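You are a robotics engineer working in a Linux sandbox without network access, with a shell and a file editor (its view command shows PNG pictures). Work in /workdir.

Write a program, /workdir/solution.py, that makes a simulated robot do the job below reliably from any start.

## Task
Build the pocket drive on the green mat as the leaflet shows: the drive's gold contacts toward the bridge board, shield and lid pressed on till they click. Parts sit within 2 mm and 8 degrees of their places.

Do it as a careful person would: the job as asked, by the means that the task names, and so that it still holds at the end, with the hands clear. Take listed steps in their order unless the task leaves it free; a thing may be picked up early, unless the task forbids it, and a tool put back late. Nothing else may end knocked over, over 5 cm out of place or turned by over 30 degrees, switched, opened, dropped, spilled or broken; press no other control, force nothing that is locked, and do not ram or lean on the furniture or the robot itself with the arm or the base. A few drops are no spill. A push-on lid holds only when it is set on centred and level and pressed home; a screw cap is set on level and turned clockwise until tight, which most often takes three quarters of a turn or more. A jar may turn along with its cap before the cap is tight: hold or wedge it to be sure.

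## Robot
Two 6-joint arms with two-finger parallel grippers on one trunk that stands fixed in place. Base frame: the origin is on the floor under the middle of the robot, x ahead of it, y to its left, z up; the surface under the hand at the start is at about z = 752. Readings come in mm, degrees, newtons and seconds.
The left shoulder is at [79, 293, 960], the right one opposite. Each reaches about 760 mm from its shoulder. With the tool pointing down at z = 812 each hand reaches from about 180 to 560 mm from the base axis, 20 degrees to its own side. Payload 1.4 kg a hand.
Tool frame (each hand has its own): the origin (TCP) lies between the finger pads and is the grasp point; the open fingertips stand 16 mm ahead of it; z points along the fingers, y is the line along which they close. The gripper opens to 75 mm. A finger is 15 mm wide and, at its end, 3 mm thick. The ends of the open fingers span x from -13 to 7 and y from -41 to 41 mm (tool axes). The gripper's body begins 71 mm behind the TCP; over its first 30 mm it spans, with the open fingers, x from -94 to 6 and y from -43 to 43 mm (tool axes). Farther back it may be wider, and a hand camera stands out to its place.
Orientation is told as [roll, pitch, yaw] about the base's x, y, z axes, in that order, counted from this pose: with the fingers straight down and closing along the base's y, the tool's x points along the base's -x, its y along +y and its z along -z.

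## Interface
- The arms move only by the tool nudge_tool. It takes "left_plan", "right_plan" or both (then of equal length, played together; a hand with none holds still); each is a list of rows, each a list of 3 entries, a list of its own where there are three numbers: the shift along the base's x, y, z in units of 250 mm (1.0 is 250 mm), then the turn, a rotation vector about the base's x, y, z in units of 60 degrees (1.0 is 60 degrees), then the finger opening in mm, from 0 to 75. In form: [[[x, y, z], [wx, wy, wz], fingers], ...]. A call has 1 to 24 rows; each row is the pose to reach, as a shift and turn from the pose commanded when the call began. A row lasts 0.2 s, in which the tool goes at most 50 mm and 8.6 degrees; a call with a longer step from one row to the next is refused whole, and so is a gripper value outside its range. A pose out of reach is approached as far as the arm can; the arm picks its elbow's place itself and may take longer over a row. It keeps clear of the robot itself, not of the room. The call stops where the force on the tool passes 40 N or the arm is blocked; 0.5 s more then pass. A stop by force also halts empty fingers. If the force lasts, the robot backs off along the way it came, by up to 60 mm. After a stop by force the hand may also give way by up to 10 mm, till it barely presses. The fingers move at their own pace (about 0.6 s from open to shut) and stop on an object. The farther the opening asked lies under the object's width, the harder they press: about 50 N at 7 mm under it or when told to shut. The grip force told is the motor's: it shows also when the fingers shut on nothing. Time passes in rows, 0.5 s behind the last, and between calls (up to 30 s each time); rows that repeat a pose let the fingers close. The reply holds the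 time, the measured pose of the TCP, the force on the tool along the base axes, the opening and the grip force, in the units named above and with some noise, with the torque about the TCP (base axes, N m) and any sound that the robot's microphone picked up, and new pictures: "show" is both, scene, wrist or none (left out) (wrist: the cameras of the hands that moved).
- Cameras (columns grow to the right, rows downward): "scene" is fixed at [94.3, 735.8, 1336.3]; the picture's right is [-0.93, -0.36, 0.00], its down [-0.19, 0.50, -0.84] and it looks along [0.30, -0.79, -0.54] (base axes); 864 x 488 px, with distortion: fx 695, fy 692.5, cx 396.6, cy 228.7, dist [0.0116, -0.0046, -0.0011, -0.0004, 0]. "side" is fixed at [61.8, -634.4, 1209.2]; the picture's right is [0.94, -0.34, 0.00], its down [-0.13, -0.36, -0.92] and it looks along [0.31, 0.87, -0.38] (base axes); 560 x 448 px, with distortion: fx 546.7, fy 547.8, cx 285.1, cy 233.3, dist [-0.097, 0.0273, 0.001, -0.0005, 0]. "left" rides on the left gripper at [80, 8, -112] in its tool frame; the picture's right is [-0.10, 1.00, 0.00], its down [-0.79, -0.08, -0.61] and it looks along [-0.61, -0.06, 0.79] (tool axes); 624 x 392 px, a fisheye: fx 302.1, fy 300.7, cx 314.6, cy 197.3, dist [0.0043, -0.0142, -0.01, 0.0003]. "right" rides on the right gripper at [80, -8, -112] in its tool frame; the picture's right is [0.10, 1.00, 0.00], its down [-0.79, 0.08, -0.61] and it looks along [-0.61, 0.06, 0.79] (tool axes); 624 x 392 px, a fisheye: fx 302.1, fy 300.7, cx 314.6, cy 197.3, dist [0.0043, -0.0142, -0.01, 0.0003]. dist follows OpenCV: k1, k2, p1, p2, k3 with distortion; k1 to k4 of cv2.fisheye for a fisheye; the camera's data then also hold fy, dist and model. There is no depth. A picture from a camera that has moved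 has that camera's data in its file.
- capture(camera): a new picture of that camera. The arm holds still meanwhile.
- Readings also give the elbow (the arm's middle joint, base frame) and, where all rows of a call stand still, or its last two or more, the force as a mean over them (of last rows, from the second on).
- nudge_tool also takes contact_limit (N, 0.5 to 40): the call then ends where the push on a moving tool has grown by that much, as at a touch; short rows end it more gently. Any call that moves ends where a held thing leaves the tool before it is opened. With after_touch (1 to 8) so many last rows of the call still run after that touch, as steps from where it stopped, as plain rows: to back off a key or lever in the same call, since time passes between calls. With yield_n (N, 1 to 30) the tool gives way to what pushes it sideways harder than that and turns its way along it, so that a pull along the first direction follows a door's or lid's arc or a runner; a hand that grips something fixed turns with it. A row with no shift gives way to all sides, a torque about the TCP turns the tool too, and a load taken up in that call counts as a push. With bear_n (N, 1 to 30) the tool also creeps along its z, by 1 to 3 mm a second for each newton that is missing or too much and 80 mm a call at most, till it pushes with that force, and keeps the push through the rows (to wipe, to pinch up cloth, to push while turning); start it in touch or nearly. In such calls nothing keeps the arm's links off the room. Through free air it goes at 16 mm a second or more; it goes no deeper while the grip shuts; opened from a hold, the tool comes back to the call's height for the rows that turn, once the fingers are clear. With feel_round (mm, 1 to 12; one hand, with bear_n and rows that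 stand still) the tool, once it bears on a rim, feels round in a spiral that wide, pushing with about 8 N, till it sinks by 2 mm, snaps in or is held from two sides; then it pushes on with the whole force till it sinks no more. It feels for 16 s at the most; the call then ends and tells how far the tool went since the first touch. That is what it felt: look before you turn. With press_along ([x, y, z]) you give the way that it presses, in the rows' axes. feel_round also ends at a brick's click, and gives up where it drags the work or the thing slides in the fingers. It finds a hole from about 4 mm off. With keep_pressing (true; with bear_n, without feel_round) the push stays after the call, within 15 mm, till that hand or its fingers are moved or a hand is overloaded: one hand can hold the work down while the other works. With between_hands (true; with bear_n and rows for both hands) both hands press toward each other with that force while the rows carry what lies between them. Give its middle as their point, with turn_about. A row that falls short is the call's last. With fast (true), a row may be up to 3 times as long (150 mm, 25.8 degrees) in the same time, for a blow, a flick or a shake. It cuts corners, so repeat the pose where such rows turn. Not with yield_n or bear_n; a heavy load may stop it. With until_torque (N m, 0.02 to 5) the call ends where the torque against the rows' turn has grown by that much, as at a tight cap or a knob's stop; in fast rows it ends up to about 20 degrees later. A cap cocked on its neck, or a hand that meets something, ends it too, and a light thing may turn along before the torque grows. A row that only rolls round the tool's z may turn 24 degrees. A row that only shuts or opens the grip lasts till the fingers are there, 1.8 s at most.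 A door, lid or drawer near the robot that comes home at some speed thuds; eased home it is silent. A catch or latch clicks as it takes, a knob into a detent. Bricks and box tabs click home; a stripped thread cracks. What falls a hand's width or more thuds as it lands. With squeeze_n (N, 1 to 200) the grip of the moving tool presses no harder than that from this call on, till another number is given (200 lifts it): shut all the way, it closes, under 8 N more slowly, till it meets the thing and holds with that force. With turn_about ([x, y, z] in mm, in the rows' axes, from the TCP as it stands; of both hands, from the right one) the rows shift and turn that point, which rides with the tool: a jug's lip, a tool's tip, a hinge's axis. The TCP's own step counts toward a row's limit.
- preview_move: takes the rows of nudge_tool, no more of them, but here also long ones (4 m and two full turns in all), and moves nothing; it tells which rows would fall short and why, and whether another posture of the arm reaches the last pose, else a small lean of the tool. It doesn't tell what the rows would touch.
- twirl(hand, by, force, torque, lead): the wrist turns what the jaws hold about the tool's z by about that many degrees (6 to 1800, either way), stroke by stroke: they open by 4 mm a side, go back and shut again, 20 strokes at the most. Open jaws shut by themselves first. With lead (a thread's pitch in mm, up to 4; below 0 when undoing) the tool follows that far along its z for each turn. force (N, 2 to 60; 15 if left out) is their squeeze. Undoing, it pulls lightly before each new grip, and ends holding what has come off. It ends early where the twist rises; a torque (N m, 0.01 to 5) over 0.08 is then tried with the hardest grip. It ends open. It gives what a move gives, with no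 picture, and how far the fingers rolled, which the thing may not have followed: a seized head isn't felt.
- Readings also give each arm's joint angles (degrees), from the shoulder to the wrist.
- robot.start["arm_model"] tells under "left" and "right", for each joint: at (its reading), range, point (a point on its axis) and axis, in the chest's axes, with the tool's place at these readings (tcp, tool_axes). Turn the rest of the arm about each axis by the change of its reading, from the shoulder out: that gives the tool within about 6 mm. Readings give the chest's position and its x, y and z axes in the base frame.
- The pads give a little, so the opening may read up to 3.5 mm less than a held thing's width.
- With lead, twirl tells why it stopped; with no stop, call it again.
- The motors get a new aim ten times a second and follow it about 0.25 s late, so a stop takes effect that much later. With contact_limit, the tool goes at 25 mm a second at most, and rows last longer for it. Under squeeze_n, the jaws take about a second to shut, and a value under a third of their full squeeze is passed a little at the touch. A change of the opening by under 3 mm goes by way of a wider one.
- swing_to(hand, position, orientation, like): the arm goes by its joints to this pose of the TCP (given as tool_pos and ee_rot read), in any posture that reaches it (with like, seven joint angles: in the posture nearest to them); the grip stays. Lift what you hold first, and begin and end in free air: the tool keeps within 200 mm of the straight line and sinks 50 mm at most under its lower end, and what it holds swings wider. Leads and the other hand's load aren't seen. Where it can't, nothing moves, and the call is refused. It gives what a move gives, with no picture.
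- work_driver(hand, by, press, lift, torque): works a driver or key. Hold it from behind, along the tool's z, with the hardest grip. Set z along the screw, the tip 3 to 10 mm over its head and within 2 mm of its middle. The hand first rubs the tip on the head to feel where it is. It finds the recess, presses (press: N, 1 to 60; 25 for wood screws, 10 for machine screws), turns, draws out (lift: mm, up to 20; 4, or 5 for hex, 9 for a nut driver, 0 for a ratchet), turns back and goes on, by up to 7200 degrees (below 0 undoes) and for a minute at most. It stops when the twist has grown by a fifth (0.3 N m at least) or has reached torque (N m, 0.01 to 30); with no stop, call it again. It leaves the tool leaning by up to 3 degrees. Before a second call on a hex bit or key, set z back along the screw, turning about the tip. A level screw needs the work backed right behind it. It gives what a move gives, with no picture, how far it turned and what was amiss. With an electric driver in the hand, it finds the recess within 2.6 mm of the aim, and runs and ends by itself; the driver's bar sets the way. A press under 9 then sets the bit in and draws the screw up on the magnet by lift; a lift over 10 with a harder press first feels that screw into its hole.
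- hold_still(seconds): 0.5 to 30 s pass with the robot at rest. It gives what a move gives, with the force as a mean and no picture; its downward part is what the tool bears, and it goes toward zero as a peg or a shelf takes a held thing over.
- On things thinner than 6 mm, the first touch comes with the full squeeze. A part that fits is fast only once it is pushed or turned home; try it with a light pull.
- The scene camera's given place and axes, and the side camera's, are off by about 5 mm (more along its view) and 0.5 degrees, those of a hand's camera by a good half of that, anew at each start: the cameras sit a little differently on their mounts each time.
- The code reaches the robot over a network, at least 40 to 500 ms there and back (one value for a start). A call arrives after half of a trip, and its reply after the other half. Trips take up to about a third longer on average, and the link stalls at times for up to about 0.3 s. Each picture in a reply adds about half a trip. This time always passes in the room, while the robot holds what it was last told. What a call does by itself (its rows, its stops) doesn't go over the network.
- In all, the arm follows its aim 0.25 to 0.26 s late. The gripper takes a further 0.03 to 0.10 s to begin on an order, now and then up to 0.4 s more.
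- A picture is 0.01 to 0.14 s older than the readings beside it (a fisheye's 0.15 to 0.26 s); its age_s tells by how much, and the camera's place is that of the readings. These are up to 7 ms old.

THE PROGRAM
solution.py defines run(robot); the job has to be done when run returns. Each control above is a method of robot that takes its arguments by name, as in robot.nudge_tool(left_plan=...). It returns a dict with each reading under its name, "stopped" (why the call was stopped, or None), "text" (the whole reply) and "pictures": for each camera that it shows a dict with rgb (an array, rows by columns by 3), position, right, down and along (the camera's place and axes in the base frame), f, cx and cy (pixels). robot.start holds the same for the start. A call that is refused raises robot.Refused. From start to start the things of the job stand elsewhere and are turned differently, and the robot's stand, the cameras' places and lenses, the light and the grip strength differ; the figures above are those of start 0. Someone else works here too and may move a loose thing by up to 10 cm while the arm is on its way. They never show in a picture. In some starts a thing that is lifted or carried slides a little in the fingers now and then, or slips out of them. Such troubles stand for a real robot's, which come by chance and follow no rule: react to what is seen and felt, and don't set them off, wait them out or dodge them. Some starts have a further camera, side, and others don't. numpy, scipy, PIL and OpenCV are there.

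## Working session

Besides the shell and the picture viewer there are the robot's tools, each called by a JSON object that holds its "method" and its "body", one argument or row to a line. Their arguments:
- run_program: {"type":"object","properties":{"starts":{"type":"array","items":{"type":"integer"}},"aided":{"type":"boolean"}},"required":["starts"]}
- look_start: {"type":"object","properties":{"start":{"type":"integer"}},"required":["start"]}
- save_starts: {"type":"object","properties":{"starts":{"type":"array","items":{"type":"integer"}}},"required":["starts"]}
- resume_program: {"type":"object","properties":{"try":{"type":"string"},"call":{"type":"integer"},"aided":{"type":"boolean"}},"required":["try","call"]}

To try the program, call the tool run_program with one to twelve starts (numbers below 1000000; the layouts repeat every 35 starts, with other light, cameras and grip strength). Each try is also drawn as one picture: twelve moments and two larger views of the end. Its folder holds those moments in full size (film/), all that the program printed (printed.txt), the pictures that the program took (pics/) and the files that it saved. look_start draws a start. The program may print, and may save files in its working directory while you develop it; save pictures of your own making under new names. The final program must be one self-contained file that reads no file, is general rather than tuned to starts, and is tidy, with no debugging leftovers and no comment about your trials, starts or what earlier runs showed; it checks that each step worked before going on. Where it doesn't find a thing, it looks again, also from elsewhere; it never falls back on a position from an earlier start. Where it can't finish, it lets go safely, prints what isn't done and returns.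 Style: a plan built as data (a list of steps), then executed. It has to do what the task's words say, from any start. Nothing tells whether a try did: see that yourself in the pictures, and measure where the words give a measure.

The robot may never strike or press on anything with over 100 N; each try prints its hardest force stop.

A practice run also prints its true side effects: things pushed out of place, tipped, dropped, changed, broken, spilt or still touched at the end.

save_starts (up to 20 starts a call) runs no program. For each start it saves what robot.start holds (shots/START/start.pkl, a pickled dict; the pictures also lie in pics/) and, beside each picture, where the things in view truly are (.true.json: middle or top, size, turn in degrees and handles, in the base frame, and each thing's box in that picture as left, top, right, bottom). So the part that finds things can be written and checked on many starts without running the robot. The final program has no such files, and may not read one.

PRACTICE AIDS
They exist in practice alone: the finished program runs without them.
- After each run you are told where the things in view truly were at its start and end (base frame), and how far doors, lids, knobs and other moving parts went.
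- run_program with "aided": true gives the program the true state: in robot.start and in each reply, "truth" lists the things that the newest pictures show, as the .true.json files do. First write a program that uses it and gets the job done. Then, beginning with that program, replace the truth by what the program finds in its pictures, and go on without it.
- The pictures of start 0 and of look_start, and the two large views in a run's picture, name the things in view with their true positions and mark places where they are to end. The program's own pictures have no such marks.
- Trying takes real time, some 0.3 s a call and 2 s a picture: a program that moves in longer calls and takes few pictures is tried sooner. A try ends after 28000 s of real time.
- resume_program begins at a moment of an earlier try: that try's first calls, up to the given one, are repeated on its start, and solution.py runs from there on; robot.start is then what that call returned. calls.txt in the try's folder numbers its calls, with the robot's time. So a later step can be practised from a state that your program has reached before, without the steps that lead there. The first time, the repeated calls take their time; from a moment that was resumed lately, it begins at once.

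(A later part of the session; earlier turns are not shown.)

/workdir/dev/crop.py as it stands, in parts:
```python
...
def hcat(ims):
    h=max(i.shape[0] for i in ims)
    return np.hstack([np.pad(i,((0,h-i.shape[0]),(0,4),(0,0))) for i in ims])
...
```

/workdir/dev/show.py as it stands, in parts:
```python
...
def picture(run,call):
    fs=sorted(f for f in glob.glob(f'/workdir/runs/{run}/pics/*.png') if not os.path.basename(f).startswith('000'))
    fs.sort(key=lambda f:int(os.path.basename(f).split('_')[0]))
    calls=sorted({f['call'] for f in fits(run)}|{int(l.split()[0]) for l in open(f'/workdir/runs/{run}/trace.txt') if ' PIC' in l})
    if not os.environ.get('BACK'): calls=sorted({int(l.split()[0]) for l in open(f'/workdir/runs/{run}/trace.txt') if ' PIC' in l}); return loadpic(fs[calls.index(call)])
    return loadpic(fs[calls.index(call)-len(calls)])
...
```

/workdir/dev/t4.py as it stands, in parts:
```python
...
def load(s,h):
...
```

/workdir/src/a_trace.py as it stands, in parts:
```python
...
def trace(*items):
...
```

{"method": "run_program", "body": {
  "starts": [2,0,31],
  "aided": true
}}

```text
start 2: the program ran to its end; ended at 190 s after 57 calls; force stops 0; side effects: pd shield is still touched; picture: runs/014_start2/film.png
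truly, at the start (base frame, mm): lower case half middle [325.0, -59.0, 758.0], turned -136.0 degrees; blue corner bumper middle [313.0, 45.0, 758.0], turned -105.0 degrees; blue corner bumper middle [447.0, -88.0, 758.0], turned -163.0 degrees; blue corner bumper middle [510.0, -70.0, 758.0], turned 24.0 degrees; blue corner bumper middle [228.0, 50.0, 758.0], turned 174.0 degrees; green bridge board middle [331.0, 169.0, 770.0], turned -79.0 degrees; small bare drive middle [400.0, 183.0, 770.0], turned -79.0 degrees; brass chip shield middle [282.0, 160.0, 769.0], turned -79.0 degrees; ribbed case lid middle [462.0, 23.0, 758.0], turned -101.0 degrees; parts board middle [350.0, 173.0, 761.0], turned -79.0 degrees; donor board middle [265.0, -285.0, 770.0], turned -90.0 degrees; board rest middle [265.0, -285.0, 759.0], turned -90.0 degrees; head stack middle [275.0, 373.0, 773.0], turned -90.0 degrees; burnt board middle [450.0, -280.0, 756.0], turned -90.0 degrees; parts board middle [275.0, 420.0, 764.0], turned -90.0 degrees; blue magnet yoke middle [275.0, 436.0, 769.0], turned -90.0 degrees
truly, at the end (base frame, mm): lower case half middle [315.0, -77.0, 758.0], turned -91.0 degrees; blue corner bumper middle [313.0, 45.0, 758.0], turned -105.0 degrees; blue corner bumper middle [447.0, -88.0, 758.0], turned -163.0 degrees; blue corner bumper middle [510.0, -70.0, 758.0], turned 24.0 degrees; blue corner bumper middle [228.0, 50.0, 758.0], turned 174.0 degrees; green bridge board middle [314.0, -120.0, 761.0], turned -91.0 degrees; small bare drive middle [400.0, 183.0, 770.0], turned -79.0 degrees; brass chip shield middle [322.0, -120.0, 761.0], turned -90.0 degrees; ribbed case lid middle [462.0, 23.0, 758.0], turned -101.0 degrees; board rest middle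 [265.0, -285.0, 759.0], turned -90.0 degrees; donor board middle [265.0, -285.0, 770.0], turned -90.0 degrees; brass thumb screw middle [240.0, -430.0, 773.0], turned -90.0 degrees; burnt board middle [450.0, -280.0, 756.0], turned -90.0 degrees; screw rest middle [240.0, -430.0, 759.0], turned -90.0 degrees; parts board middle [350.0, 173.0, 761.0], turned -79.0 degrees; scrap tray middle [290.0, -627.0, 763.0], turned -90.0 degrees
not done: shield over the chip: the chip shield does not sit in the fingers as it should

start 0: the program ran to its end; ended at 224 s after 80 calls; force stops 0; side effects: none; picture: runs/014_start0/film.png
truly, at the start (base frame, mm): lower case half middle [381.0, -3.0, 758.0], turned -84.0 degrees; blue corner bumper middle [455.0, 75.0, 758.0], turned 170.0 degrees; blue corner bumper middle [414.0, 108.0, 758.0], turned 45.0 degrees; blue corner bumper middle [375.0, 150.0, 758.0], turned -99.0 degrees; blue corner bumper middle [292.0, -11.0, 758.0], turned -88.0 degrees; green bridge board middle [270.0, 246.0, 770.0], turned -91.0 degrees; small bare drive middle [340.0, 245.0, 770.0], turned -91.0 degrees; brass chip shield middle [220.0, 248.0, 769.0], turned -91.0 degrees; ribbed case lid middle [472.0, -73.0, 758.0], turned -83.0 degrees; parts board middle [290.0, 247.0, 761.0], turned -91.0 degrees; donor board middle [265.0, -235.0, 770.0], turned -90.0 degrees; board rest middle [265.0, -235.0, 759.0], turned -90.0 degrees; burnt board middle [450.0, -230.0, 756.0], turned -90.0 degrees; head stack middle [275.0, 423.0, 773.0], turned -90.0 degrees; brass thumb screw middle [240.0, -380.0, 773.0], turned -90.0 degrees; screw rest middle [240.0, -380.0, 759.0], turned -90.0 degrees
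truly, at the end (base frame, mm): lower case half middle [338.0, 59.0, 758.0], turned -87.0 degrees; blue corner bumper middle [392.0, 53.0, 759.0], turned 175.0 degrees; blue corner bumper middle [414.0, 108.0, 758.0], turned 45.0 degrees; blue corner bumper middle [362.0, 36.0, 761.0], turned -87.0 degrees; blue corner bumper middle [358.0, 107.0, 761.0], turned 4.0 degrees; green bridge board middle [340.0, 16.0, 761.0], turned -87.0 degrees; small bare drive middle [340.0, 245.0, 770.0], turned -91.0 degrees; brass chip shield middle [348.0, 17.0, 761.0], turned -87.0 degrees; ribbed case lid middle [472.0, -73.0, 758.0], turned -83.0 degrees; parts board middle [290.0, 247.0, 761.0], turned -91.0 degrees; brass thumb screw middle [240.0, -380.0, 773.0], turned -90.0 degrees; screw rest middle [240.0, -380.0, 759.0], turned -90.0 degrees; donor board middle [265.0, -235.0, 770.0], turned -90.0 degrees; board rest middle [265.0, -235.0, 759.0], turned -90.0 degrees; scrap tray middle [290.0, -577.0, 763.0], turned -90.0 degrees; burnt board middle [450.0, -230.0, 756.0], turned -90.0 degrees
not done: bumper into a pocket: the left arm stopped: stopped in row 10 (left hand): the held thing left the tool; the commanded pose is now the measured one

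start 31: the program ran to its end; ended at 120 s after 34 calls; force stops 0; side effects: pd shield is still touched; picture: runs/014_start31/film.png
truly, at the start (base frame, mm): lower case half middle [272.0, -28.0, 758.0], turned 74.0 degrees; blue corner bumper middle [313.0, 115.0, 758.0], turned -178.0 degrees; blue corner bumper middle [414.0, 32.0, 758.0], turned -96.0 degrees; blue corner bumper middle [262.0, 61.0, 758.0], turned -29.0 degrees; blue corner bumper middle [462.0, 20.0, 758.0], turned -113.0 degrees; green bridge board middle [427.0, 143.0, 770.0], turned -78.0 degrees; small bare drive middle [495.0, 158.0, 770.0], turned -78.0 degrees; brass chip shield middle [378.0, 133.0, 769.0], turned -78.0 degrees; ribbed case lid middle [445.0, -95.0, 758.0], turned -46.0 degrees; parts board middle [446.0, 148.0, 761.0], turned -78.0 degrees; head stack middle [325.0, 373.0, 773.0], turned -90.0 degrees; donor board middle [315.0, -285.0, 770.0], turned -90.0 degrees; board rest middle [315.0, -285.0, 759.0], turned -90.0 degrees; parts board middle [325.0, 420.0, 764.0], turned -90.0 degrees; blue magnet yoke middle [325.0, 436.0, 769.0], turned -90.0 degrees; silver magnet yoke middle [325.0, 478.0, 771.0], turned -90.0 degrees
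truly, at the end (base frame, mm): lower case half middle [272.0, -28.0, 758.0], turned 74.0 degrees; blue corner bumper middle [313.0, 115.0, 758.0], turned -178.0 degrees; blue corner bumper middle [414.0, 32.0, 758.0], turned -96.0 degrees; blue corner bumper middle [262.0, 61.0, 758.0], turned -29.0 degrees; blue corner bumper middle [462.0, 20.0, 758.0], turned -113.0 degrees; green bridge board middle [260.0, -70.0, 761.0], turned -106.0 degrees; small bare drive middle [495.0, 158.0, 770.0], turned -78.0 degrees; brass chip shield middle [268.0, -72.0, 762.0], turned -106.0 degrees; ribbed case lid middle [445.0, -95.0, 758.0], turned -46.0 degrees; brass thumb screw middle [290.0, -430.0, 773.0], turned -90.0 degrees; screw rest middle [290.0, -430.0, 759.0], turned -90.0 degrees; donor board middle [315.0, -285.0, 770.0], turned -90.0 degrees; board rest middle [315.0, -285.0, 759.0], turned -90.0 degrees; parts board middle [446.0, 148.0, 761.0], turned -78.0 degrees; burnt board middle [500.0, -280.0, 756.0], turned -90.0 degrees; scrap tray middle [340.0, -627.0, 763.0], turned -90.0 degrees
not done: shield over the chip: the chip shield does not sit in the fingers as it should
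```

```bash
cd /workdir && cat > dev/tr.sh <<'EOF'
#!/bin/sh
# tr.sh RUN FROM TO : trace lines of these calls, shortened
awk -v a=${2:-0} -v b=${3:-9999} '$1>=a && $1<=b' /workdir/runs/$1/trace.txt | sed -E 's/ +/ /g; s/\[ /[/g; s/ \]/]/g; s/ q \[[^]]*\]//; s/(lower case half|blue corner |green bridge |brass chip |small bare |ribbed case )/ /' | grep -v -E "${V:-^$}" | cut -c1-${W:-170}
EOF
chmod +x dev/tr.sh; dev/tr.sh 014_start31 14; grep "^2[0-9] .* q " runs/014_start31/trace.txt | tail -1
```

```text
14 . l 63.40 [434.2 141.9 768.7 14.3] miss [0.8 0.2 -0.1] F [0.6 -0.1 2.] w 11.30 26.50 
14 gripped [0.13 0.44 -0.1 -0.01 -0.02 -0.02] 11.30
15 . l 64.80 [434.4 141.7 780.4 14.3] miss [1. 0. -2.3] F [0. -0.4 -1.7] w 11.30 26.20 PIC 
15 held bridge board [0.01 0.42 0. 0. 0. 0.09] 0.31 0.57
16 . l 69.00 [281.8 -17.7 774.9 -13.6] miss [0.3 0.6 1.4] F [0.4 0.3 0.7] w 11.30 25.90 PIC 
16 held bridge board [-0.16 0.07 0. 0. 0. 0.2] 0.43 0.57
16 update case [0.56 0.63 2.12 -0.82 -0.88 -0.27] 22.36 0.38 0.85
17 . l 72.30 [282.2 -18.8 758.4 -13.9] miss [0.2 0.2 4.5] F [0.9 -0.6 9.1] w 11.30 26.10 PIC 
17 held bridge board [0.03 -0. 0. 0. 0. -0.09] 0.29 0.57
17 update case [0.74 -0.51 0.16 -0.43 -0.51 -0.18] 7.04 0.36 0.85
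17 touch [-0.24 0.64 -0.11 0.21 0.52 -0.02] pressing 3.15
17 held bridge board [0. -0.07 0. 0. 0. -0.] 0.29 0.57
18 . l 75.90 [270.5 -70.1 768.1 -13.8] miss [0.8 0.9 1.] F [-0.5 0.9 0.5] w 11.30 26.70 PIC 
18 held bridge board [0.15 -0.03 -0. 0. 0. -0.26] 0.44 0.57
18 update case [0.77 -1.67 1.47 -0.31 0.03 0.29] 9.82 0.33 0.78
18 hover [-0.56 1.4 7.14 0.27 0.18 -0.59]
19 . l 79.40 [271.4 -68.9 759.5 -13.2] miss [1.2 1.9 0.3] F [0. 0.3 2.] w 11.30 25.90 PIC 
19 held bridge board [-0.15 0.02 0. 0. 0. 0.28] 0.33 0.57
19 update case [0.51 -0.54 0.55 -0.28 0.03 -0.05] 3.05 0.33 0.75
19 landed bridge board 0 [-1.77 0.6 -1.01 0.04 0.4 0.4] pressing -0.92
19 truth   (272.00 -28.00 758.00) 74.00 0 (752.00 764.00)
19 truth  board (260.00 -67.00 761.00) -106.00 1 (757.00 766.00)
20 . l 82.90 [270.4 -70.5 760.2 -13.5] miss [0.4 1.3 0.9] F [-1.1 2.6 1.2] w 11.30 26.70 PIC 
20 held bridge board [0.06 -0. 0. 0. 0. -0.1] 0.35 0.57
20 update case [0.46 -0.48 0.81 -0.16 -0.01 -0.05] 2.73 0.32 0.76
20 landed bridge board 1 [-0.21 -0.32 -0.65 0.03 0.29 0.01] pressing -0.31
20 truth   (272.00 -28.00 758.00) 74.00 0 (752.00 764.00)
20 truth  board (259.00 -68.00 761.00) -106.00 1 (757.00 766.00)
21 . l 85.00 [269.9 -70.6 758.8 -13.6] miss [-0.2 1.4 -0.2] F [0.8 -0.4 -0.2] w 18.50 0.10 
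22 . l 86.20 [271. -71.3 772.4 -13.5] miss [0.8 0.8 -2.7] F [0.8 -1.6 -1.] w 18.50 0.00 
23 . l 88.10 [270.6 -71.9 777.1 -13.7] miss [0.4 0.2 -2.] F [0.8 0.9 -1.7] w 74.90 0.00 PIC 
23 update case [-0.09 -0.01 0.67 0.19 0.75 -0.01] 11.64 0.37 0.94
23 fitted bridge board [0.08 -0.62 -0. 0.26 0. -0.14] 0.32 1.00
23 truth   (272.00 -28.00 758.00) 74.00 0 (752.00 764.00)
23 truth  board (259.00 -69.00 761.00) -106.00 0 (757.00 765.00)
23 result bridge board [0.08 -0.62 -0. 0.26 0. -0.14]
23 ===== shield over the chip
23 move left chip shield [0. 0. 2.8 -0. -0. -90.] [287.52 -70.98 758.42 0. 0. 76.43] 1.78 True
24 . l 92.90 [392.4 135.5 791.7 15.1] miss [-1.4 0.6 2.2] F [1.2 0. 0.3] w 74.90 0.10 PIC 
24 update chip shield [2.39 1.28 -1.22 -0.73 -0.17 -1.65] 6.31 0.32 1.00
24 pick chip shield [394.49 137.72 765.87 0. 0. 103.8] moved 1.42 1.36 doubt 0.58
24 truth  shield (378.00 133.00 769.00) -78.00 0 (766.00 772.00)
25 . l 96.20 [395. 134.2 792.5 14.8] miss [-0.4 -0.1 1.3] F [-0.7 0.2 -0.7] w 25.60 0.10 
26 . l 98.00 [394.3 137.7 769.6 13.7] miss [-0.6 0.8 2.6] F [-0.2 0.1 1.9] w 25.60 0.10 
27 . l 100.30 [395.7 137.5 768.6 13.6] miss [0.7 0.6 1.9] F [-0.4 0.6 0.4] w 25.60 0.10 
28 . l 102.60 [394.2 137.1 768. 13.8] miss [-0.4 0.1 1.3] F [-0.6 0.5 0.4] w 25.60 0.10 
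29 . l 104.40 [394.4 136.9 767.5 13.9] miss [-0.2 -0.1 0.8] F [1.2 0. 1.6] w 14.10 28.80 
29 gripped [-0.45 -0.56 -0.7 -0.04 0.12 0.] 14.10
30 . l 105.90 [393. 136.9 778.1 13.8] miss [-1.6 0. -2.6] F [0.9 0.4 -1.5] w 14.10 28.80 PIC 
30 held chip shield [0.04 0.01 -0. -0. -0. -0.2] 0.34 0.57
31 . l 109.60 [293.3 -18.6 771.9 -13.5] miss [0.1 -0.1 1.2] F [0.1 0.5 0.8] w 14.10 28.20 PIC 
31 held chip shield [0.05 -0.15 -0. -0. -0. 1.32] 0.44 0.57
31 update case [0.07 0.77 1.07 -0.09 -0.34 -0.26] 4.10 0.32 0.91
32 . l 112.80 [293.3 -18.1 755.5 -15.1] miss [-0.1 -0.1 3.9] F [1.9 -1.2 8.7] w 14.10 28.50 PIC 
32 held chip shield [0.01 -0.2 -0. -0. -0. -0.96] 0.41 0.56
32 update case [-0.24 0.23 -0.6 -0.19 -0.2 0.04] 2.58 0.33 0.89
32 touch [-0.56 -0.27 -0.36 -0.13 0.01 -0.97] pressing 2.39
32 held chip shield [0.01 0.2 -0. -0. -0. -0.09] 0.40 0.56
33 . l 116.50 [289. -70.7 766. -14.2] miss [0.5 0.7 1.9] F [0.4 -0.4 1.2] w 14.10 28.30 PIC 
33 held chip shield [-0.16 0.28 -0. -0. -0. -0.07] 0.51 0.57
33 update case [0.6 -0.9 0.6 0.16 0.19 0.1] 3.71 0.31 0.83
33 hover [1.27 -1.06 5.35 0.14 0.04 -0.15]
34 . l 120.00 [288.7 -71.7 760.4 -14.] miss [0.2 -0.3 4.4] F [0.1 0. 7.2] w 14.10 28.90 PIC heard: snap
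34 held chip shield [0.08 -0.73 -0. -0. 0. 4.45] 0.69 0.55
29   . l 104.40 [394.4 136.9 767.5  13.9] miss [-0.2 -0.1  0.8] F [1.2 0.  1.6] w 14.10 28.80 q [23 42 94 48 89 34]  
```

```bash
cd /workdir/dev && S=4 BOX="(210,90,400,240)" C=2 python show.py 014_start31 19 19p 33 33p 34 34p; cd ..; V="update|held| 00 " dev/tr.sh 014_start0 36 | cut -c1-140
```

```text
36 . l 118.10 [355.6 20.2 766.4 3.7] miss [0.5 1. 2.4] F [-1.5 1.6 0.7] w 13.60 30.00 PIC 
36 hover [0.7 1.22 5.73 -0.04 -0.13 -0.53]
37 . l 121.00 [355.4 20.2 759. 4.3] miss [0.2 1.2 3.4] F [-0.3 0.6 5.3] w 13.60 30.10 PIC heard: snap
37 landed chip shield 0 [-0.28 -0.87 -0.29 -0.21 0.14 1.22] pressing 1.91
37 truth   (339.00 62.00 758.00) -86.00 0 (752.00 764.00)
37 truth  shield (349.00 21.00 761.00) -86.00 1 (758.00 765.00)
38 . l 123.00 [355.5 20.4 759.9 4.3] miss [0.4 1.5 4.] F [0.1 0.5 0.7] w 19.60 0.10 
39 . l 124.00 [354.8 19.9 772.1 4.2] miss [-0.4 1. -2.3] F [1. 0.4 -1.] w 19.60 0.00 
40 . l 125.80 [356.1 19.1 776.6 4.5] miss [0.8 0.3 -1.8] F [0.7 0.4 -1.1] w 75.10 0.00 PIC 
40 fitted chip shield [-0.38 -0.14 0. -0. -0.01 1.11] 0.65 1.00
40 truth   (339.00 62.00 758.00) -86.00 0 (752.00 764.00)
40 truth  shield (349.00 20.00 761.00) -86.00 0 (758.00 765.00)
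41 . l 129.50 [355. 19.3 777.6 4.3] miss [-0.4 0.3 -0.1] F [1.3 -1.7 0.] w 0.00 29.40 
42 . l 131.50 [354.7 18.5 763.4 4.1] miss [-1.2 -0.6 4.3] F [2.8 -1. 10.9] w 0.00 29.50 
43 . l 132.60 [354.8 19.6 774.3 4.2] miss [-1.1 0.6 -1.6] F [1.1 -1.1 -1.6] w 0.00 29.30 
44 . l 134.00 [355.6 18.8 778.6 4.3] miss [-0.4 -0.1 -1.3] F [0.8 -1.2 -0.1] w 74.80 0.00 PIC 
44 fitted chip shield [-0.23 -0.15 0. -0.02 -0.08 0.68] 0.70 1.00
44 truth   (339.00 62.00 758.00) -86.00 0 (752.00 764.00)
44 truth  shield (349.00 20.00 761.00) -86.00 0 (758.00 765.00)
44 ===== bumper into a pocket
44 move left bumper [0. 3. 5.4 0. 0. 90.] [369.39 38.78 754.33 0. 0. -85.6] 0.54 True
45 . l 137.80 [382.8 148.2 779.6 -7.3] miss [0.2 0.6 1.7] F [-0.6 0.4 0.9] w 74.80 0.10 PIC 
45 pick bumper [381.57 150.72 751.99 -0. -0. -97.87] moved 2.34 0.63 doubt 0.57
45 truth  bumper (455.00 75.00 758.00) 170.00 0 (752.00 764.00)
45 truth  bumper (414.00 108.00 758.00) 45.00 0 (752.00 764.00)
45 truth  bumper (375.00 150.00 758.00) -99.00 0 (752.00 764.00)
45 truth  bumper (292.00 -11.00 758.00) -88.00 0 (752.00 764.00)
46 . l 140.90 [382.4 147.5 779.4 -7.4] miss [-0.4 0.2 1.] F [0.3 -0.3 1.1] w 25.70 0.20 
47 . l 142.70 [384.4 150.2 757.9 -7.5] miss [0.1 0.7 2.1] F [-0.2 -1. 0.1] w 25.70 0.20 
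48 . l 144.20 [384.3 149.2 756.5 -7.6] miss [0. -0.4 0.8] F [2.5 -0.1 2.8] w 12.00 25.70 
48 gripped [-0.16 -0.13 0.48 0.09 0. 0.36] 12.00
49 . l 145.40 [383.9 150.6 767.7 -7.5] miss [-0.5 1.1 -2.] F [0.7 0.1 -1.3] w 12.00 26.50 PIC 
50 . l 147.90 [346.5 71.3 776.4 6.7] miss [-0.1 -0.1 2.] F [-0.4 0.5 1.1] w 12.00 26.40 PIC 
51 . l 150.50 [346.4 71. 758.9 6.] miss [-0.5 -0.9 4.1] F [-0.5 1.1 5.8] w 12.00 26.60 PIC 
52 . l 151.60 [346.2 70.9 758.5 6.] miss [-0.7 -1. 5.7] F [-0.6 0.9 10.] w 12.00 26.70 PIC 
52 touch [1.64 -0.14 -0.94 0.11 -0.36 -1.41] pressing 3.76
53 . l 154.60 [373. 38.8 764.4 7.2] miss [-0. -0.2 1.6] F [-1.4 0.7 0.6] w 12.00 26.70 PIC 
53 hover [0.13 -0.2 5.32 -0.28 -0.28 -0.07]
54 . l 157.70 [372.6 38.4 759.4 7.1] miss [-0.8 -0.3 4.4] F [0.4 1.6 7.3] w 12.00 26.60 PIC 
54 landed bumper 0 [-0.09 0.36 0.41 -0.1 -0.29 1.4] pressing 2.62
54 truth   (339.00 62.00 758.00) -86.00 0 (752.00 764.00)
54 truth  bumper (455.00 75.00 758.00) 170.00 0 (752.00 764.00)
54 truth  bumper (414.00 108.00 758.00) 45.00 0 (752.00 764.00)
54 truth  bumper (363.00 39.00 761.00) -87.00 1 (754.00 767.00)
54 truth  bumper (292.00 -11.00 758.00) -88.00 0 (752.00 764.00)
55 . l 159.80 [373.7 38.5 760.6 7.2] miss [-0.2 -0.3 5.3] F [-0.8 -0.2 0.8] w 19.10 0.00 
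56 . l 160.80 [373.3 38.9 772.7 7.5] miss [-0.7 0.3 -2.] F [0.6 -0.4 -0.4] w 19.10 0.00 
57 . l 162.50 [373.9 37.8 777.1 7.5] miss [-0.1 -0.8 -1.6] F [0.3 0.1 -0.2] w 75.00 0.00 PIC 
57 fitted bumper [0.14 0.65 -0. 0.14 0.05 0.67] 0.55 1.00
57 truth   (339.00 62.00 758.00) -86.00 0 (752.00 764.00)
57 truth  bumper (455.00 75.00 758.00) 170.00 0 (752.00 764.00)
57 truth  bumper (414.00 108.00 758.00) 45.00 0 (752.00 764.00)
57 truth  bumper (363.00 39.00 761.00) -87.00 0 (754.00 767.00)
57 truth  bumper (292.00 -11.00 758.00) -88.00 0 (752.00 764.00)
57 result bumper [0.14 0.65 -0. 0.14 0.05 0.67]
57 ===== bumper into a pocket
57 move left bumper [3. 0. 5.4 0. 0. 0.] [364.76 108.55 754.35 0. 0. 4.12] 0.54 True
58 . l 168.90 [301.2 -11. 780. -86.9] miss [0.5 -0.7 2.4] F [0.3 0.1 0.7] w 75.00 0.00 PIC 
58 pick bumper [299.51 -8.7 752.01 0. 0. -86.89] moved 1.35 0.09 doubt 0.63
58 truth  bumper (455.00 75.00 758.00) 170.00 0 (752.00 764.00)
58 truth  bumper (414.00 108.00 758.00) 45.00 0 (752.00 764.00)
58 truth  bumper (363.00 39.00 761.00) -87.00 0 (754.00 767.00)
58 truth  bumper (292.00 -11.00 758.00) -88.00 0 (752.00 764.00)
59 . l 171.30 [302.7 -6.6 778.5 -86.3] miss [-0.2 -0.6 0.8] F [-0.2 0.3 0.5] w 26.90 0.10 
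60 . l 173.10 [299.7 -10.6 756.3 -86.5] miss [0.1 0.6 1.] F [-1.1 2.2 0.9] w 24.90 0.00 
61 . l 175.30 [300.8 -11.7 756.8 -87.] miss [1.2 -0.1 1.2] F [1.2 0.4 0.7] w 24.90 0.10 
62 . l 177.50 [300. -12. 756.8 -87.] miss [0.8 -0.4 1.] F [-0.1 -0.2 2.1] w 24.90 0.10 
63 . l 179.20 [299.7 -12. 756.6 -86.8] miss [0.5 -0.4 0.8] F [0.7 0.2 1.4] w 11.90 28.30 
63 gripped [0.29 0.35 -0.6 -0.11 -0.03 -0.15] 11.90
64 . l 180.40 [299. -12.5 767.8 -86.9] miss [-0.3 -0.8 -2.] F [0.2 0.2 -1.] w 11.90 28.10 PIC 
65 . l 185.40 [348.1 75.6 775.5 4.4] miss [0.2 0.6 1.8] F [-0.5 0.5 0.5] w 11.80 28.30 PIC 
66 . l 188.10 [349.5 75.3 757.5 4.7] miss [1.1 0.5 3.5] F [1.3 0.1 5.6] w 11.80 27.60 PIC 
67 . l 189.10 [348.9 74.3 757. 4.6] miss [0.5 -0.5 5.] F [1.7 1.5 10.6] w 11.80 27.70 PIC 
67 touch [0.81 -0.77 -1.67 -0.02 -0.03 -0.21] pressing 3.36
68 . l 192.20 [369.1 111.7 762.7 4.4] miss [0.1 0.3 1.4] F [1. 1.3 1.8] w 11.80 27.80 PIC 
68 hover [-1.55 -0.82 5.06 0.01 0.19 -1.67]
69 . l 195.60 [368.7 111.4 759.1 6.1] miss [-0.7 -0.7 5.7] F [2.5 -1.3 12.6] w 11.80 27.90 PIC 
69 landed bumper 0 [-0.88 -1.14 2. -0. 0.14 -1.05] pressing 4.10
69 truth   (339.00 62.00 758.00) -86.00 0 (752.00 764.00)
69 truth  bumper (455.00 75.00 758.00) 170.00 0 (752.00 764.00)
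69 truth  bumper (414.00 108.00 758.00) 45.00 0 (752.00 764.00)
69 truth  bumper (363.00 39.00 761.00) -87.00 0 (754.00 767.00)
69 truth  bumper (358.00 108.00 763.00) 6.00 0 (757.00 769.00)
70 . l 198.90 [369.5 112.7 757.2 7.1] miss [0.1 -0.1 3.8] F [-0.3 0. 6.7] w 11.80 28.20 PIC 
70 landed bumper 1 [0.34 -0.12 -0.39 0.04 0.08 -0.04] pressing 2.24
70 truth   (339.00 62.00 758.00) -86.00 0 (752.00 764.00)
70 truth  bumper (455.00 75.00 758.00) 170.00 0 (752.00 764.00)
70 truth  bumper (414.00 108.00 758.00) 45.00 0 (752.00 764.00)
70 truth  bumper (363.00 39.00 761.00) -87.00 0 (754.00 767.00)
70 truth  bumper (359.00 110.00 761.00) 7.00 0 (754.00 767.00)
71 . l 202.30 [369.2 112.6 758.7 7.1] miss [0. -0.4 5.4] F [-0.9 0.5 0.8] w 19.20 0.00 
72 . l 203.30 [369.6 112.4 770.9 7.] miss [0.3 -0.5 -2.1] F [2.3 -0.6 -1.2] w 19.20 0.10 
73 . l 205.40 [369.5 113.2 775.3 7.2] miss [0.1 0.4 -1.7] F [-0.1 0.4 -0.5] w 74.60 0.10 PIC 
73 fitted bumper [0.13 0.14 -0. -0.11 -0.15 0.01] 0.57 1.00
73 truth   (338.00 59.00 758.00) -87.00 0 (752.00 764.00)
73 truth  bumper (455.00 75.00 758.00) 170.00 0 (752.00 764.00)
73 truth  bumper (414.00 108.00 758.00) 45.00 0 (752.00 764.00)
73 truth  bumper (362.00 36.00 761.00) -87.00 0 (754.00 767.00)
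73 truth  bumper (358.00 107.00 761.00) 4.00 0 (754.00 767.00)
73 ===== bumper into a pocket
73 move left bumper [0. 3. 6.17 6.28 -6.28 89.84] [324.42 37.95 754.36 -0. -0. -175.63] 1.33 True
74 . l 211.60 [462.4 80.1 781.6 -99.9] miss [0.6 1.5 3.2] F [-0.2 0.1 0.8] w 74.60 0.00 PIC 
74 pick bumper [461.91 79.11 751.99 0. 0. 171.05] moved 0.61 0.86 doubt 0.67
74 truth  bumper (455.00 75.00 758.00) 170.00 0 (752.00 764.00)
74 truth  bumper (414.00 108.00 758.00) 45.00 0 (752.00 764.00)
74 truth  bumper (362.00 36.00 761.00) -87.00 0 (754.00 767.00)
74 truth  bumper (358.00 107.00 761.00) 4.00 0 (754.00 767.00)
75 . l 214.50 [461.3 77.3 780.8 -100.] miss [0.3 1.3 1.2] F [-0.8 0.1 -0.2] w 26.50 0.00 
76 . l 216.40 [461.5 75. 757.6 -99.] miss [0.4 -0.4 1.8] F [2.5 -2.1 0.6] w 24.40 0.00 
77 . l 218.60 [461.4 77.1 758.2 -98.9] miss [0.3 1.2 2.3] F [-0.3 -0.7 1.1] w 24.40 0.00 
78 . l 219.90 [461. 77.3 756.9 -98.7] miss [-0.1 1.4 1.] F [-2.5 1.1 0.1] w 12.30 27.40 
78 gripped [-0.87 -0.19 0.19 0.04 -0.08 0.01] 12.30
79 . l 221.10 [461. 77.1 767.6 -98.8] miss [-0.2 1.3 -2.3] F [-0.1 -0.7 -1.1] w 12.30 27.30 PIC 
```

View /workdir/view/s1.png

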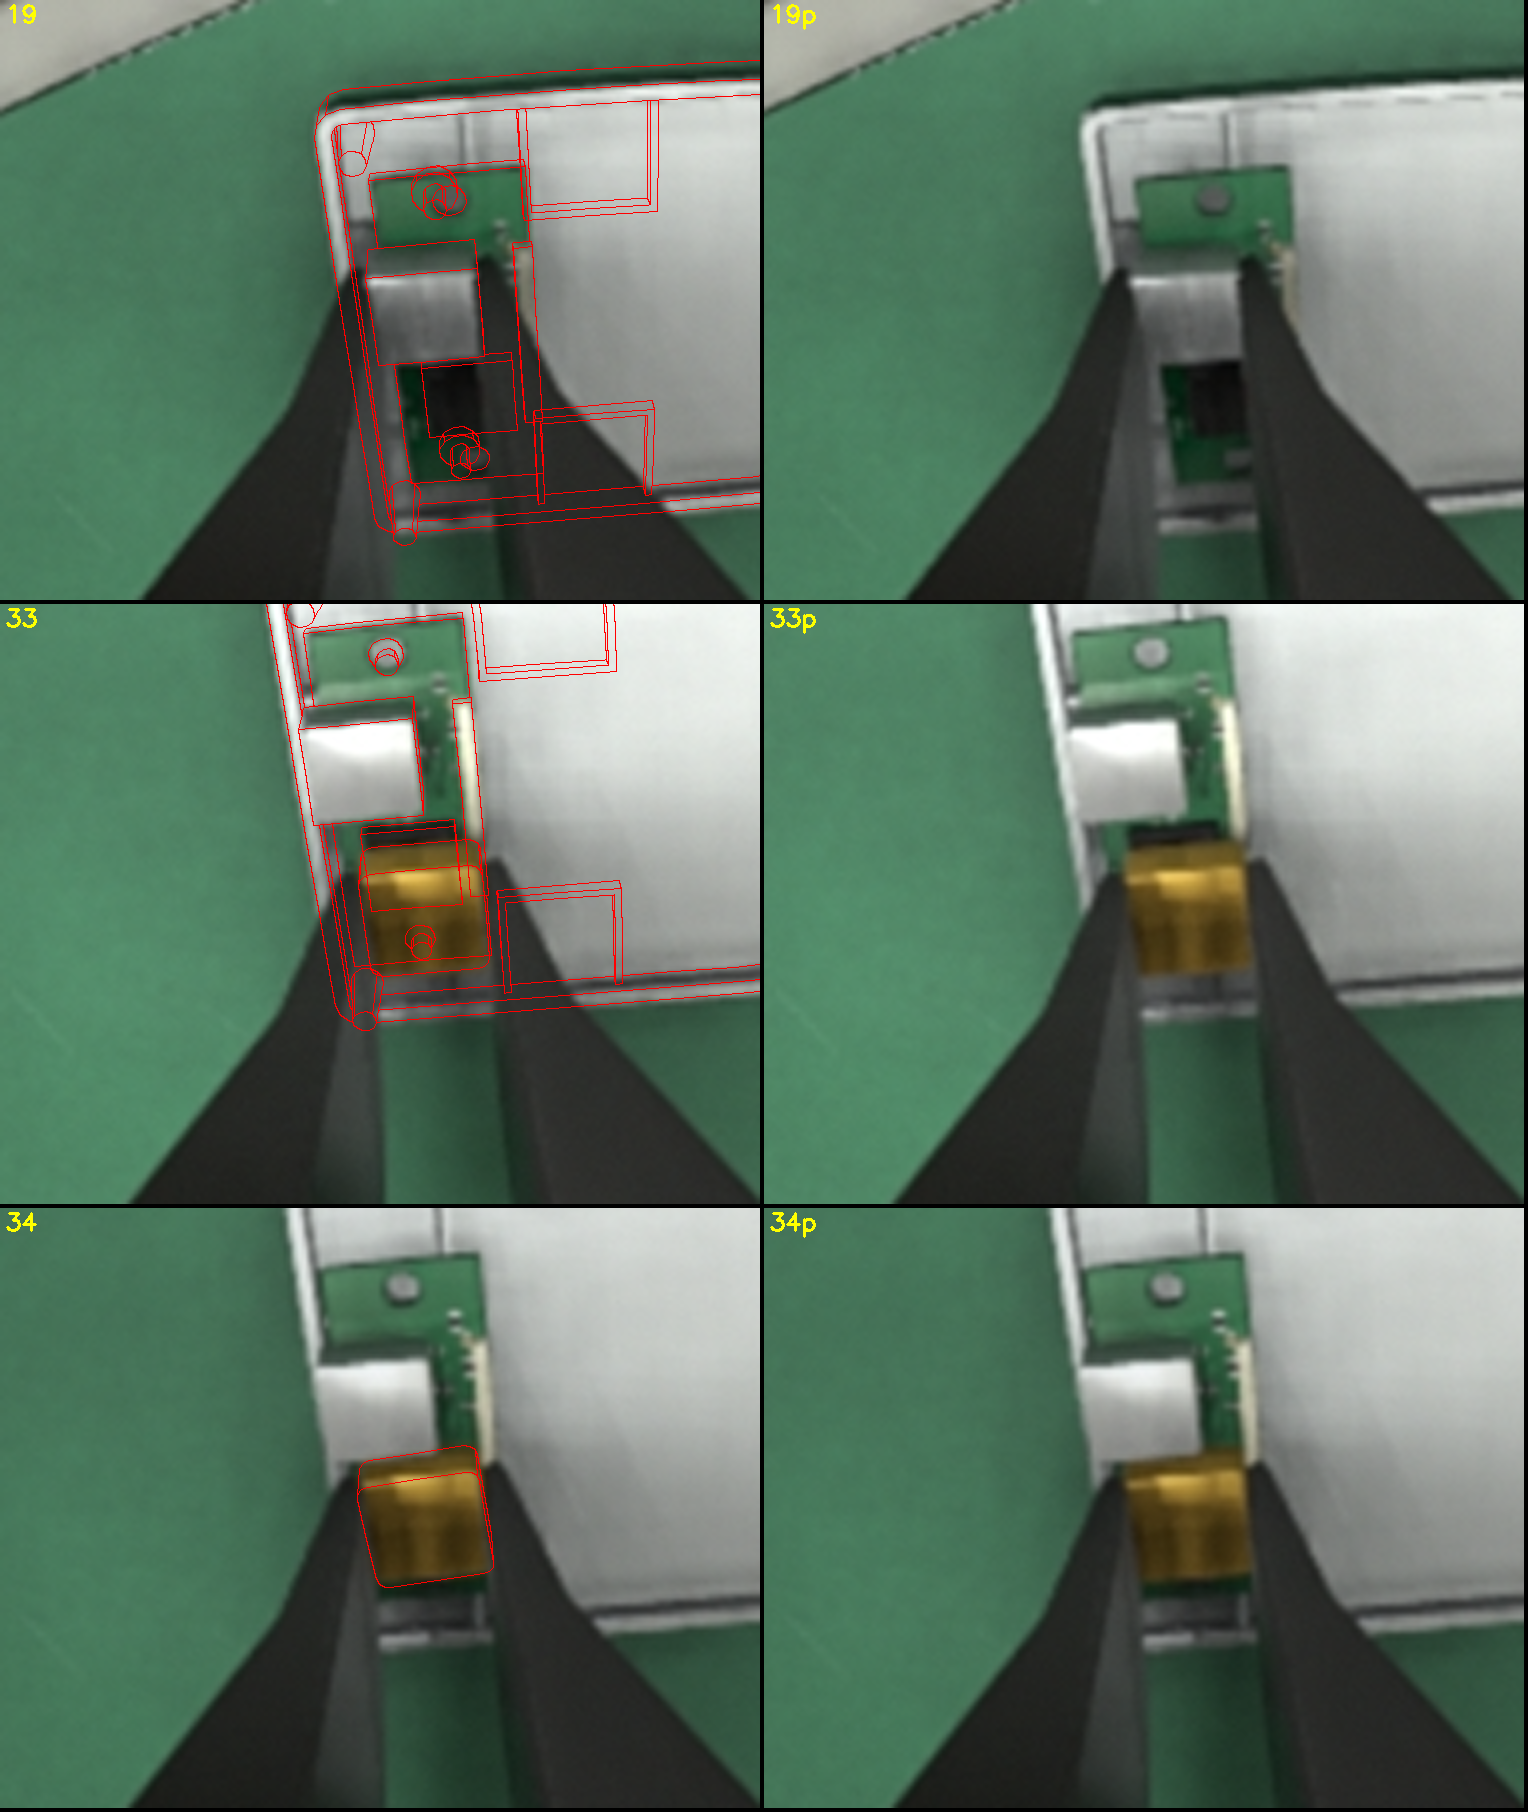

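```bash
cd /workdir; dev/tr.sh 014_start0 79; echo; V="update" dev/tr.sh 014_start2 44; ls runs/014_start0 runs/014_start0/film; grep -E "identify case" runs/01[234]_*/trace.txt | cut -c1-150
```

```text
79 . l 221.10 [461. 77.1 767.6 -98.8] miss [-0.2 1.3 -2.3] F [-0.1 -0.7 -1.1] w 12.30 27.30 PIC 
79 held bumper [-0.12 1.46 0. 0. 0. -1.53] 0.42 0.62
80 . l 223.80 [343.3 76.1 780.1 -84.2] miss [-0.3 3.1 5.8] F [0.1 -0.5 -1.2] w 0.10 5.30 PIC stopped in row 10 (left hand): the held thing left the tool; the commanded po

44 . l 157.10 [296.7 -123.6 759.2 0.6] miss [-0.6 0.4 2.] F [-0.5 -0.5 0.7] w 18.40 0.10 
45 . l 158.30 [297.3 -123.7 771.8 0.6] miss [-0.2 0.5 -1.9] F [3.4 -3.9 -1.1] w 18.40 0.20 
46 . l 160.00 [298.2 -125.5 778.1 0.7] miss [0.6 -1.3 0.5] F [-2.5 3.9 1.2] w 74.50 0.00 PIC 
46 fitted bridge board [0. -0.37 -0. 0.16 0.14 0.09] 0.39 1.00
46 truth   (315.00 -77.00 758.00) -91.00 0 (752.00 764.00)
46 truth  board (314.00 -120.00 761.00) -91.00 0 (756.00 765.00)
46 result bridge board [0. -0.37 -0. 0.16 0.14 0.09]
46 ===== shield over the chip
46 move left chip shield [0. 0. 2.8 0. 0. 0.] [312.62 -119.76 758.26 0. 0. 0.31] 1.78 True
47 . l 164.90 [269.7 160. 789.5 12.7] miss [0.6 -0. 0.2] F [-0.6 1.1 0.2] w 74.50 0.00 PIC 
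47 pick chip shield [268.64 160.37 766.07 0. 0. 11.82] moved 0.53 0.78 doubt 0.58
47 truth  shield (282.00 160.00 769.00) -79.00 0 (766.00 772.00)
48 . l 167.70 [269.6 158.7 789.9 12.7] miss [1.1 -0.6 0.2] F [-0.3 -0.6 0.3] w 25.80 0.00 
49 . l 169.50 [269.6 160.1 768.7 12.] miss [1.1 -0.4 0.7] F [0.3 0.3 0.7] w 25.80 0.00 
50 . l 171.70 [268.6 160.5 768.5 11.8] miss [0.4 -0.1 0.4] F [-0.2 -0.4 2.1] w 25.80 0.20 
51 . l 173.30 [268.3 160.3 768.2 11.7] miss [0.1 -0.3 0.1] F [0.1 -0.2 -0.2] w 13.50 26.90 
51 gripped [0. 0.1 -0.41 0.05 0.03 0.02] 13.50
52 . l 174.70 [268.2 160.9 781.2 11.8] miss [-0.2 0.5 -1.1] F [0.6 0.3 -0.7] w 13.50 26.70 PIC 
52 held chip shield [0.16 0.06 0. 0. -0. -1.22] 0.34 0.56
53 . l 178.60 [304.3 -66.5 773.5 1.3] miss [0.4 -0.1 1.5] F [-0.1 -0.3 2.] w 13.50 26.90 PIC 
53 held chip shield [0.08 -0.01 0. 0. -0. 0.28] 0.48 0.56
54 . l 181.40 [303.8 -66.3 754.7 1.1] miss [0.2 0.1 2.5] F [2.6 -1.7 6.5] w 13.50 26.80 PIC 
55 . l 182.80 [303.7 -66.2 754.3 1.1] miss [0.1 0.2 4.1] F [-0.4 1. 6.3] w 13.50 26.50 PIC 
55 held chip shield [0.03 -0.11 0. 0. -0. 0.06] 0.37 0.55
55 touch [0.22 0.2 -1.81 0.01 -0.05 0.11] pressing 3.01
55 held chip shield [-1.01 0.14 -0. -0. -0. 0.23] 0.40 0.55
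56 . l 186.40 [313. -120.4 764.7 0.9] miss [0.1 -0.8 1.5] F [0.4 -0.7 1.2] w 13.50 26.70 PIC 
56 held chip shield [-0.42 0.05 0. 0. -0. -0.66] 0.52 0.56
56 hover [-0.94 -0.2 4.51 0.06 0.05 -0.67]
57 . l 189.80 [313. -119.6 757.8 1.3] miss [-0.4 0. 2.6] F [2.2 -1.4 6.6] w 13.50 27.00 PIC heard: snap
57 held chip shield [0.42 -0.1 -0. -0. -0. 3.68] 0.65 0.55
runs/014_start0:
calls.pkl
calls.txt
film
film.png
fits.pkl
pics
printed.txt
solution.py
state_0.pkl
state_13.pkl
state_27.pkl
state_44.pkl
state_57.pkl
state_73.pkl
trace.txt

runs/014_start0/film:
00_0s.png
01_15s.png
02_34s.png
03_48s.png
04_76s.png
05_89s.png
06_106s.png
07_121s.png
08_145s.png
09_169s.png
10_202s.png
11_224s.png
runs/012_start0/trace.txt:2 identify case 388.00 -14.00 ((0.23 48611 -85) (0.33 46465 95))
runs/012_start2/trace.txt:2 identify case 320.00 -54.00 ((0.34 14999 -139) (0.42 13568 41))
runs/012_start2/trace.txt:62 identify case 316.36 -67.12 ((0.33 78016 -134))
runs/013_start0/trace.txt:2 identify case 386.00 -13.00 ((0.25 46040 -85) (0.35 43198 95))
runs/013_start0/trace.txt:16 identify case 369.19 21.72 ((0.34 35566 95))
runs/013_start2/trace.txt:2 identify case 321.00 -56.00 ((0.34 14963 -139) (0.42 13626 41))
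runs/013_start31/trace.txt:2 identify case 267.00 -23.00 ((0.24 22793 71) (0.31 22762 -109))
runs/014_start0/trace.txt:2 identify case 386.00 -13.00 ((0.21 49827 -85) (0.32 46559 95))
runs/014_start0/trace.txt:4 identify case 348.60 70.91 ((0.29 23691 -88) (0.46 19515 92))
runs/014_start0/trace.txt:5 identify case 391.91 2.20 ((0.21 49842 -85) (0.32 46736 95))
runs/014_start0/trace.txt:12 identify case 346.64 34.13 ((0.18 31165 -85))
runs/014_start2/trace.txt:2 identify case 321.00 -56.00 ((0.34 14816 -140) (0.40 13726 40))
runs/014_start2/trace.txt:5 identify case 256.67 -9.07 ((0.36 9073 40))
runs/014_start2/trace.txt:5 identify case 323.00 -52.60 ((0.34 14829 -137) (0.40 13713 43))
runs/014_start2/trace.txt:15 identify case 222.00 -34.00 ((0.18 24567 -138) (0.42 20251 42))
runs/014_start31/trace.txt:2 identify case 267.00 -23.00 ((0.23 23043 71) (0.32 23365 -109))
```

View /workdir/runs/014_start0/film.png

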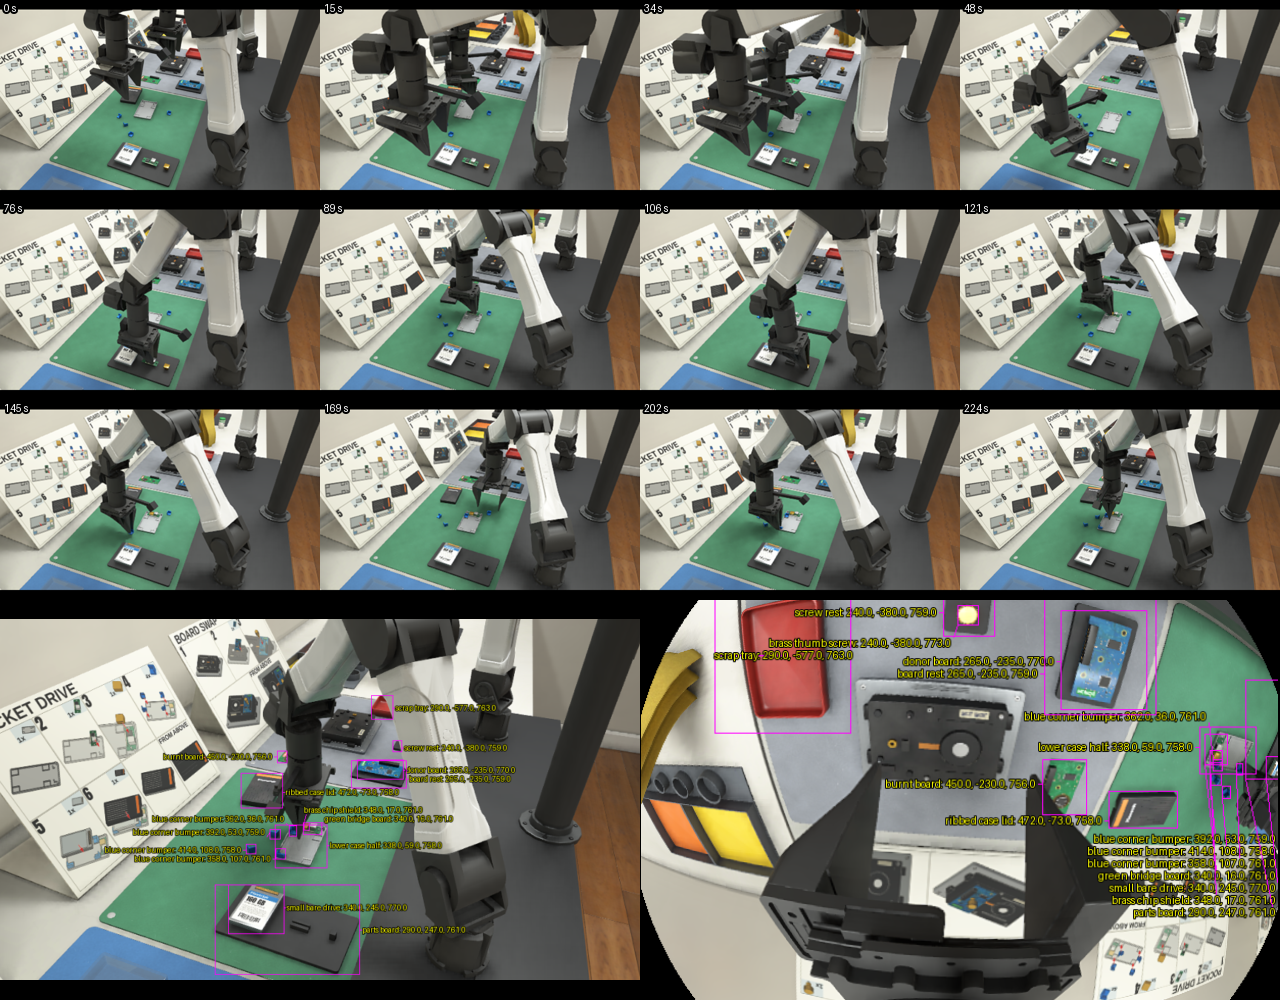

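```bash
cd /workdir/dev && S=4 BOX="(210,60,400,240)" C=2 python show.py 014_start0 49 64 79 79p && cp ../view/s1.png ../view/s2.png; python - <<'EOF'
from show import *
v=picture('014_start0',80)
cv2.imwrite('/workdir/view/s1.png',hcat([cv2.imread('/workdir/view/s2.png')[::2,::2],cv2.resize(v.rgb[:300,100:520,::-1],None,fx=2.4,fy=2.4,interpolation=cv2.INTER_CUBIC)]))
f=open('/workdir/runs/014_start0/calls.pkl','rb')
while True:
    try: c=pickle.load(f)
    except EOFError: break
for t in c['reply']['truth']:
    if 'bumper' in t['name']: print(t)
EOF
tail -2 ../runs/014_start0/calls.txt | cut -c1-1500
```

```text
{'name': 'blue corner bumper', 'centre': [392.0, 53.0, 759.0], 'size': [13.0, 13.0, 12.0], 'yaw': 175.0, 'tilt': 90, 'foot_top_z': [752.0, 765.0]}
{'name': 'blue corner bumper', 'centre': [414.0, 108.0, 758.0], 'size': [13.0, 13.0, 12.0], 'yaw': 45.0, 'tilt': 0, 'foot_top_z': [752.0, 764.0]}
{'name': 'blue corner bumper', 'centre': [362.0, 36.0, 761.0], 'size': [13.0, 13.0, 12.0], 'yaw': -87.0, 'tilt': 0, 'foot_top_z': [754.0, 767.0]}
{'name': 'blue corner bumper', 'centre': [358.0, 107.0, 761.0], 'size': [13.0, 13.0, 12.0], 'yaw': 4.0, 'tilt': 0, 'foot_top_z': [754.0, 767.0]}
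79 221.1 s nudge_tool
80 223.8 s nudge_tool
```

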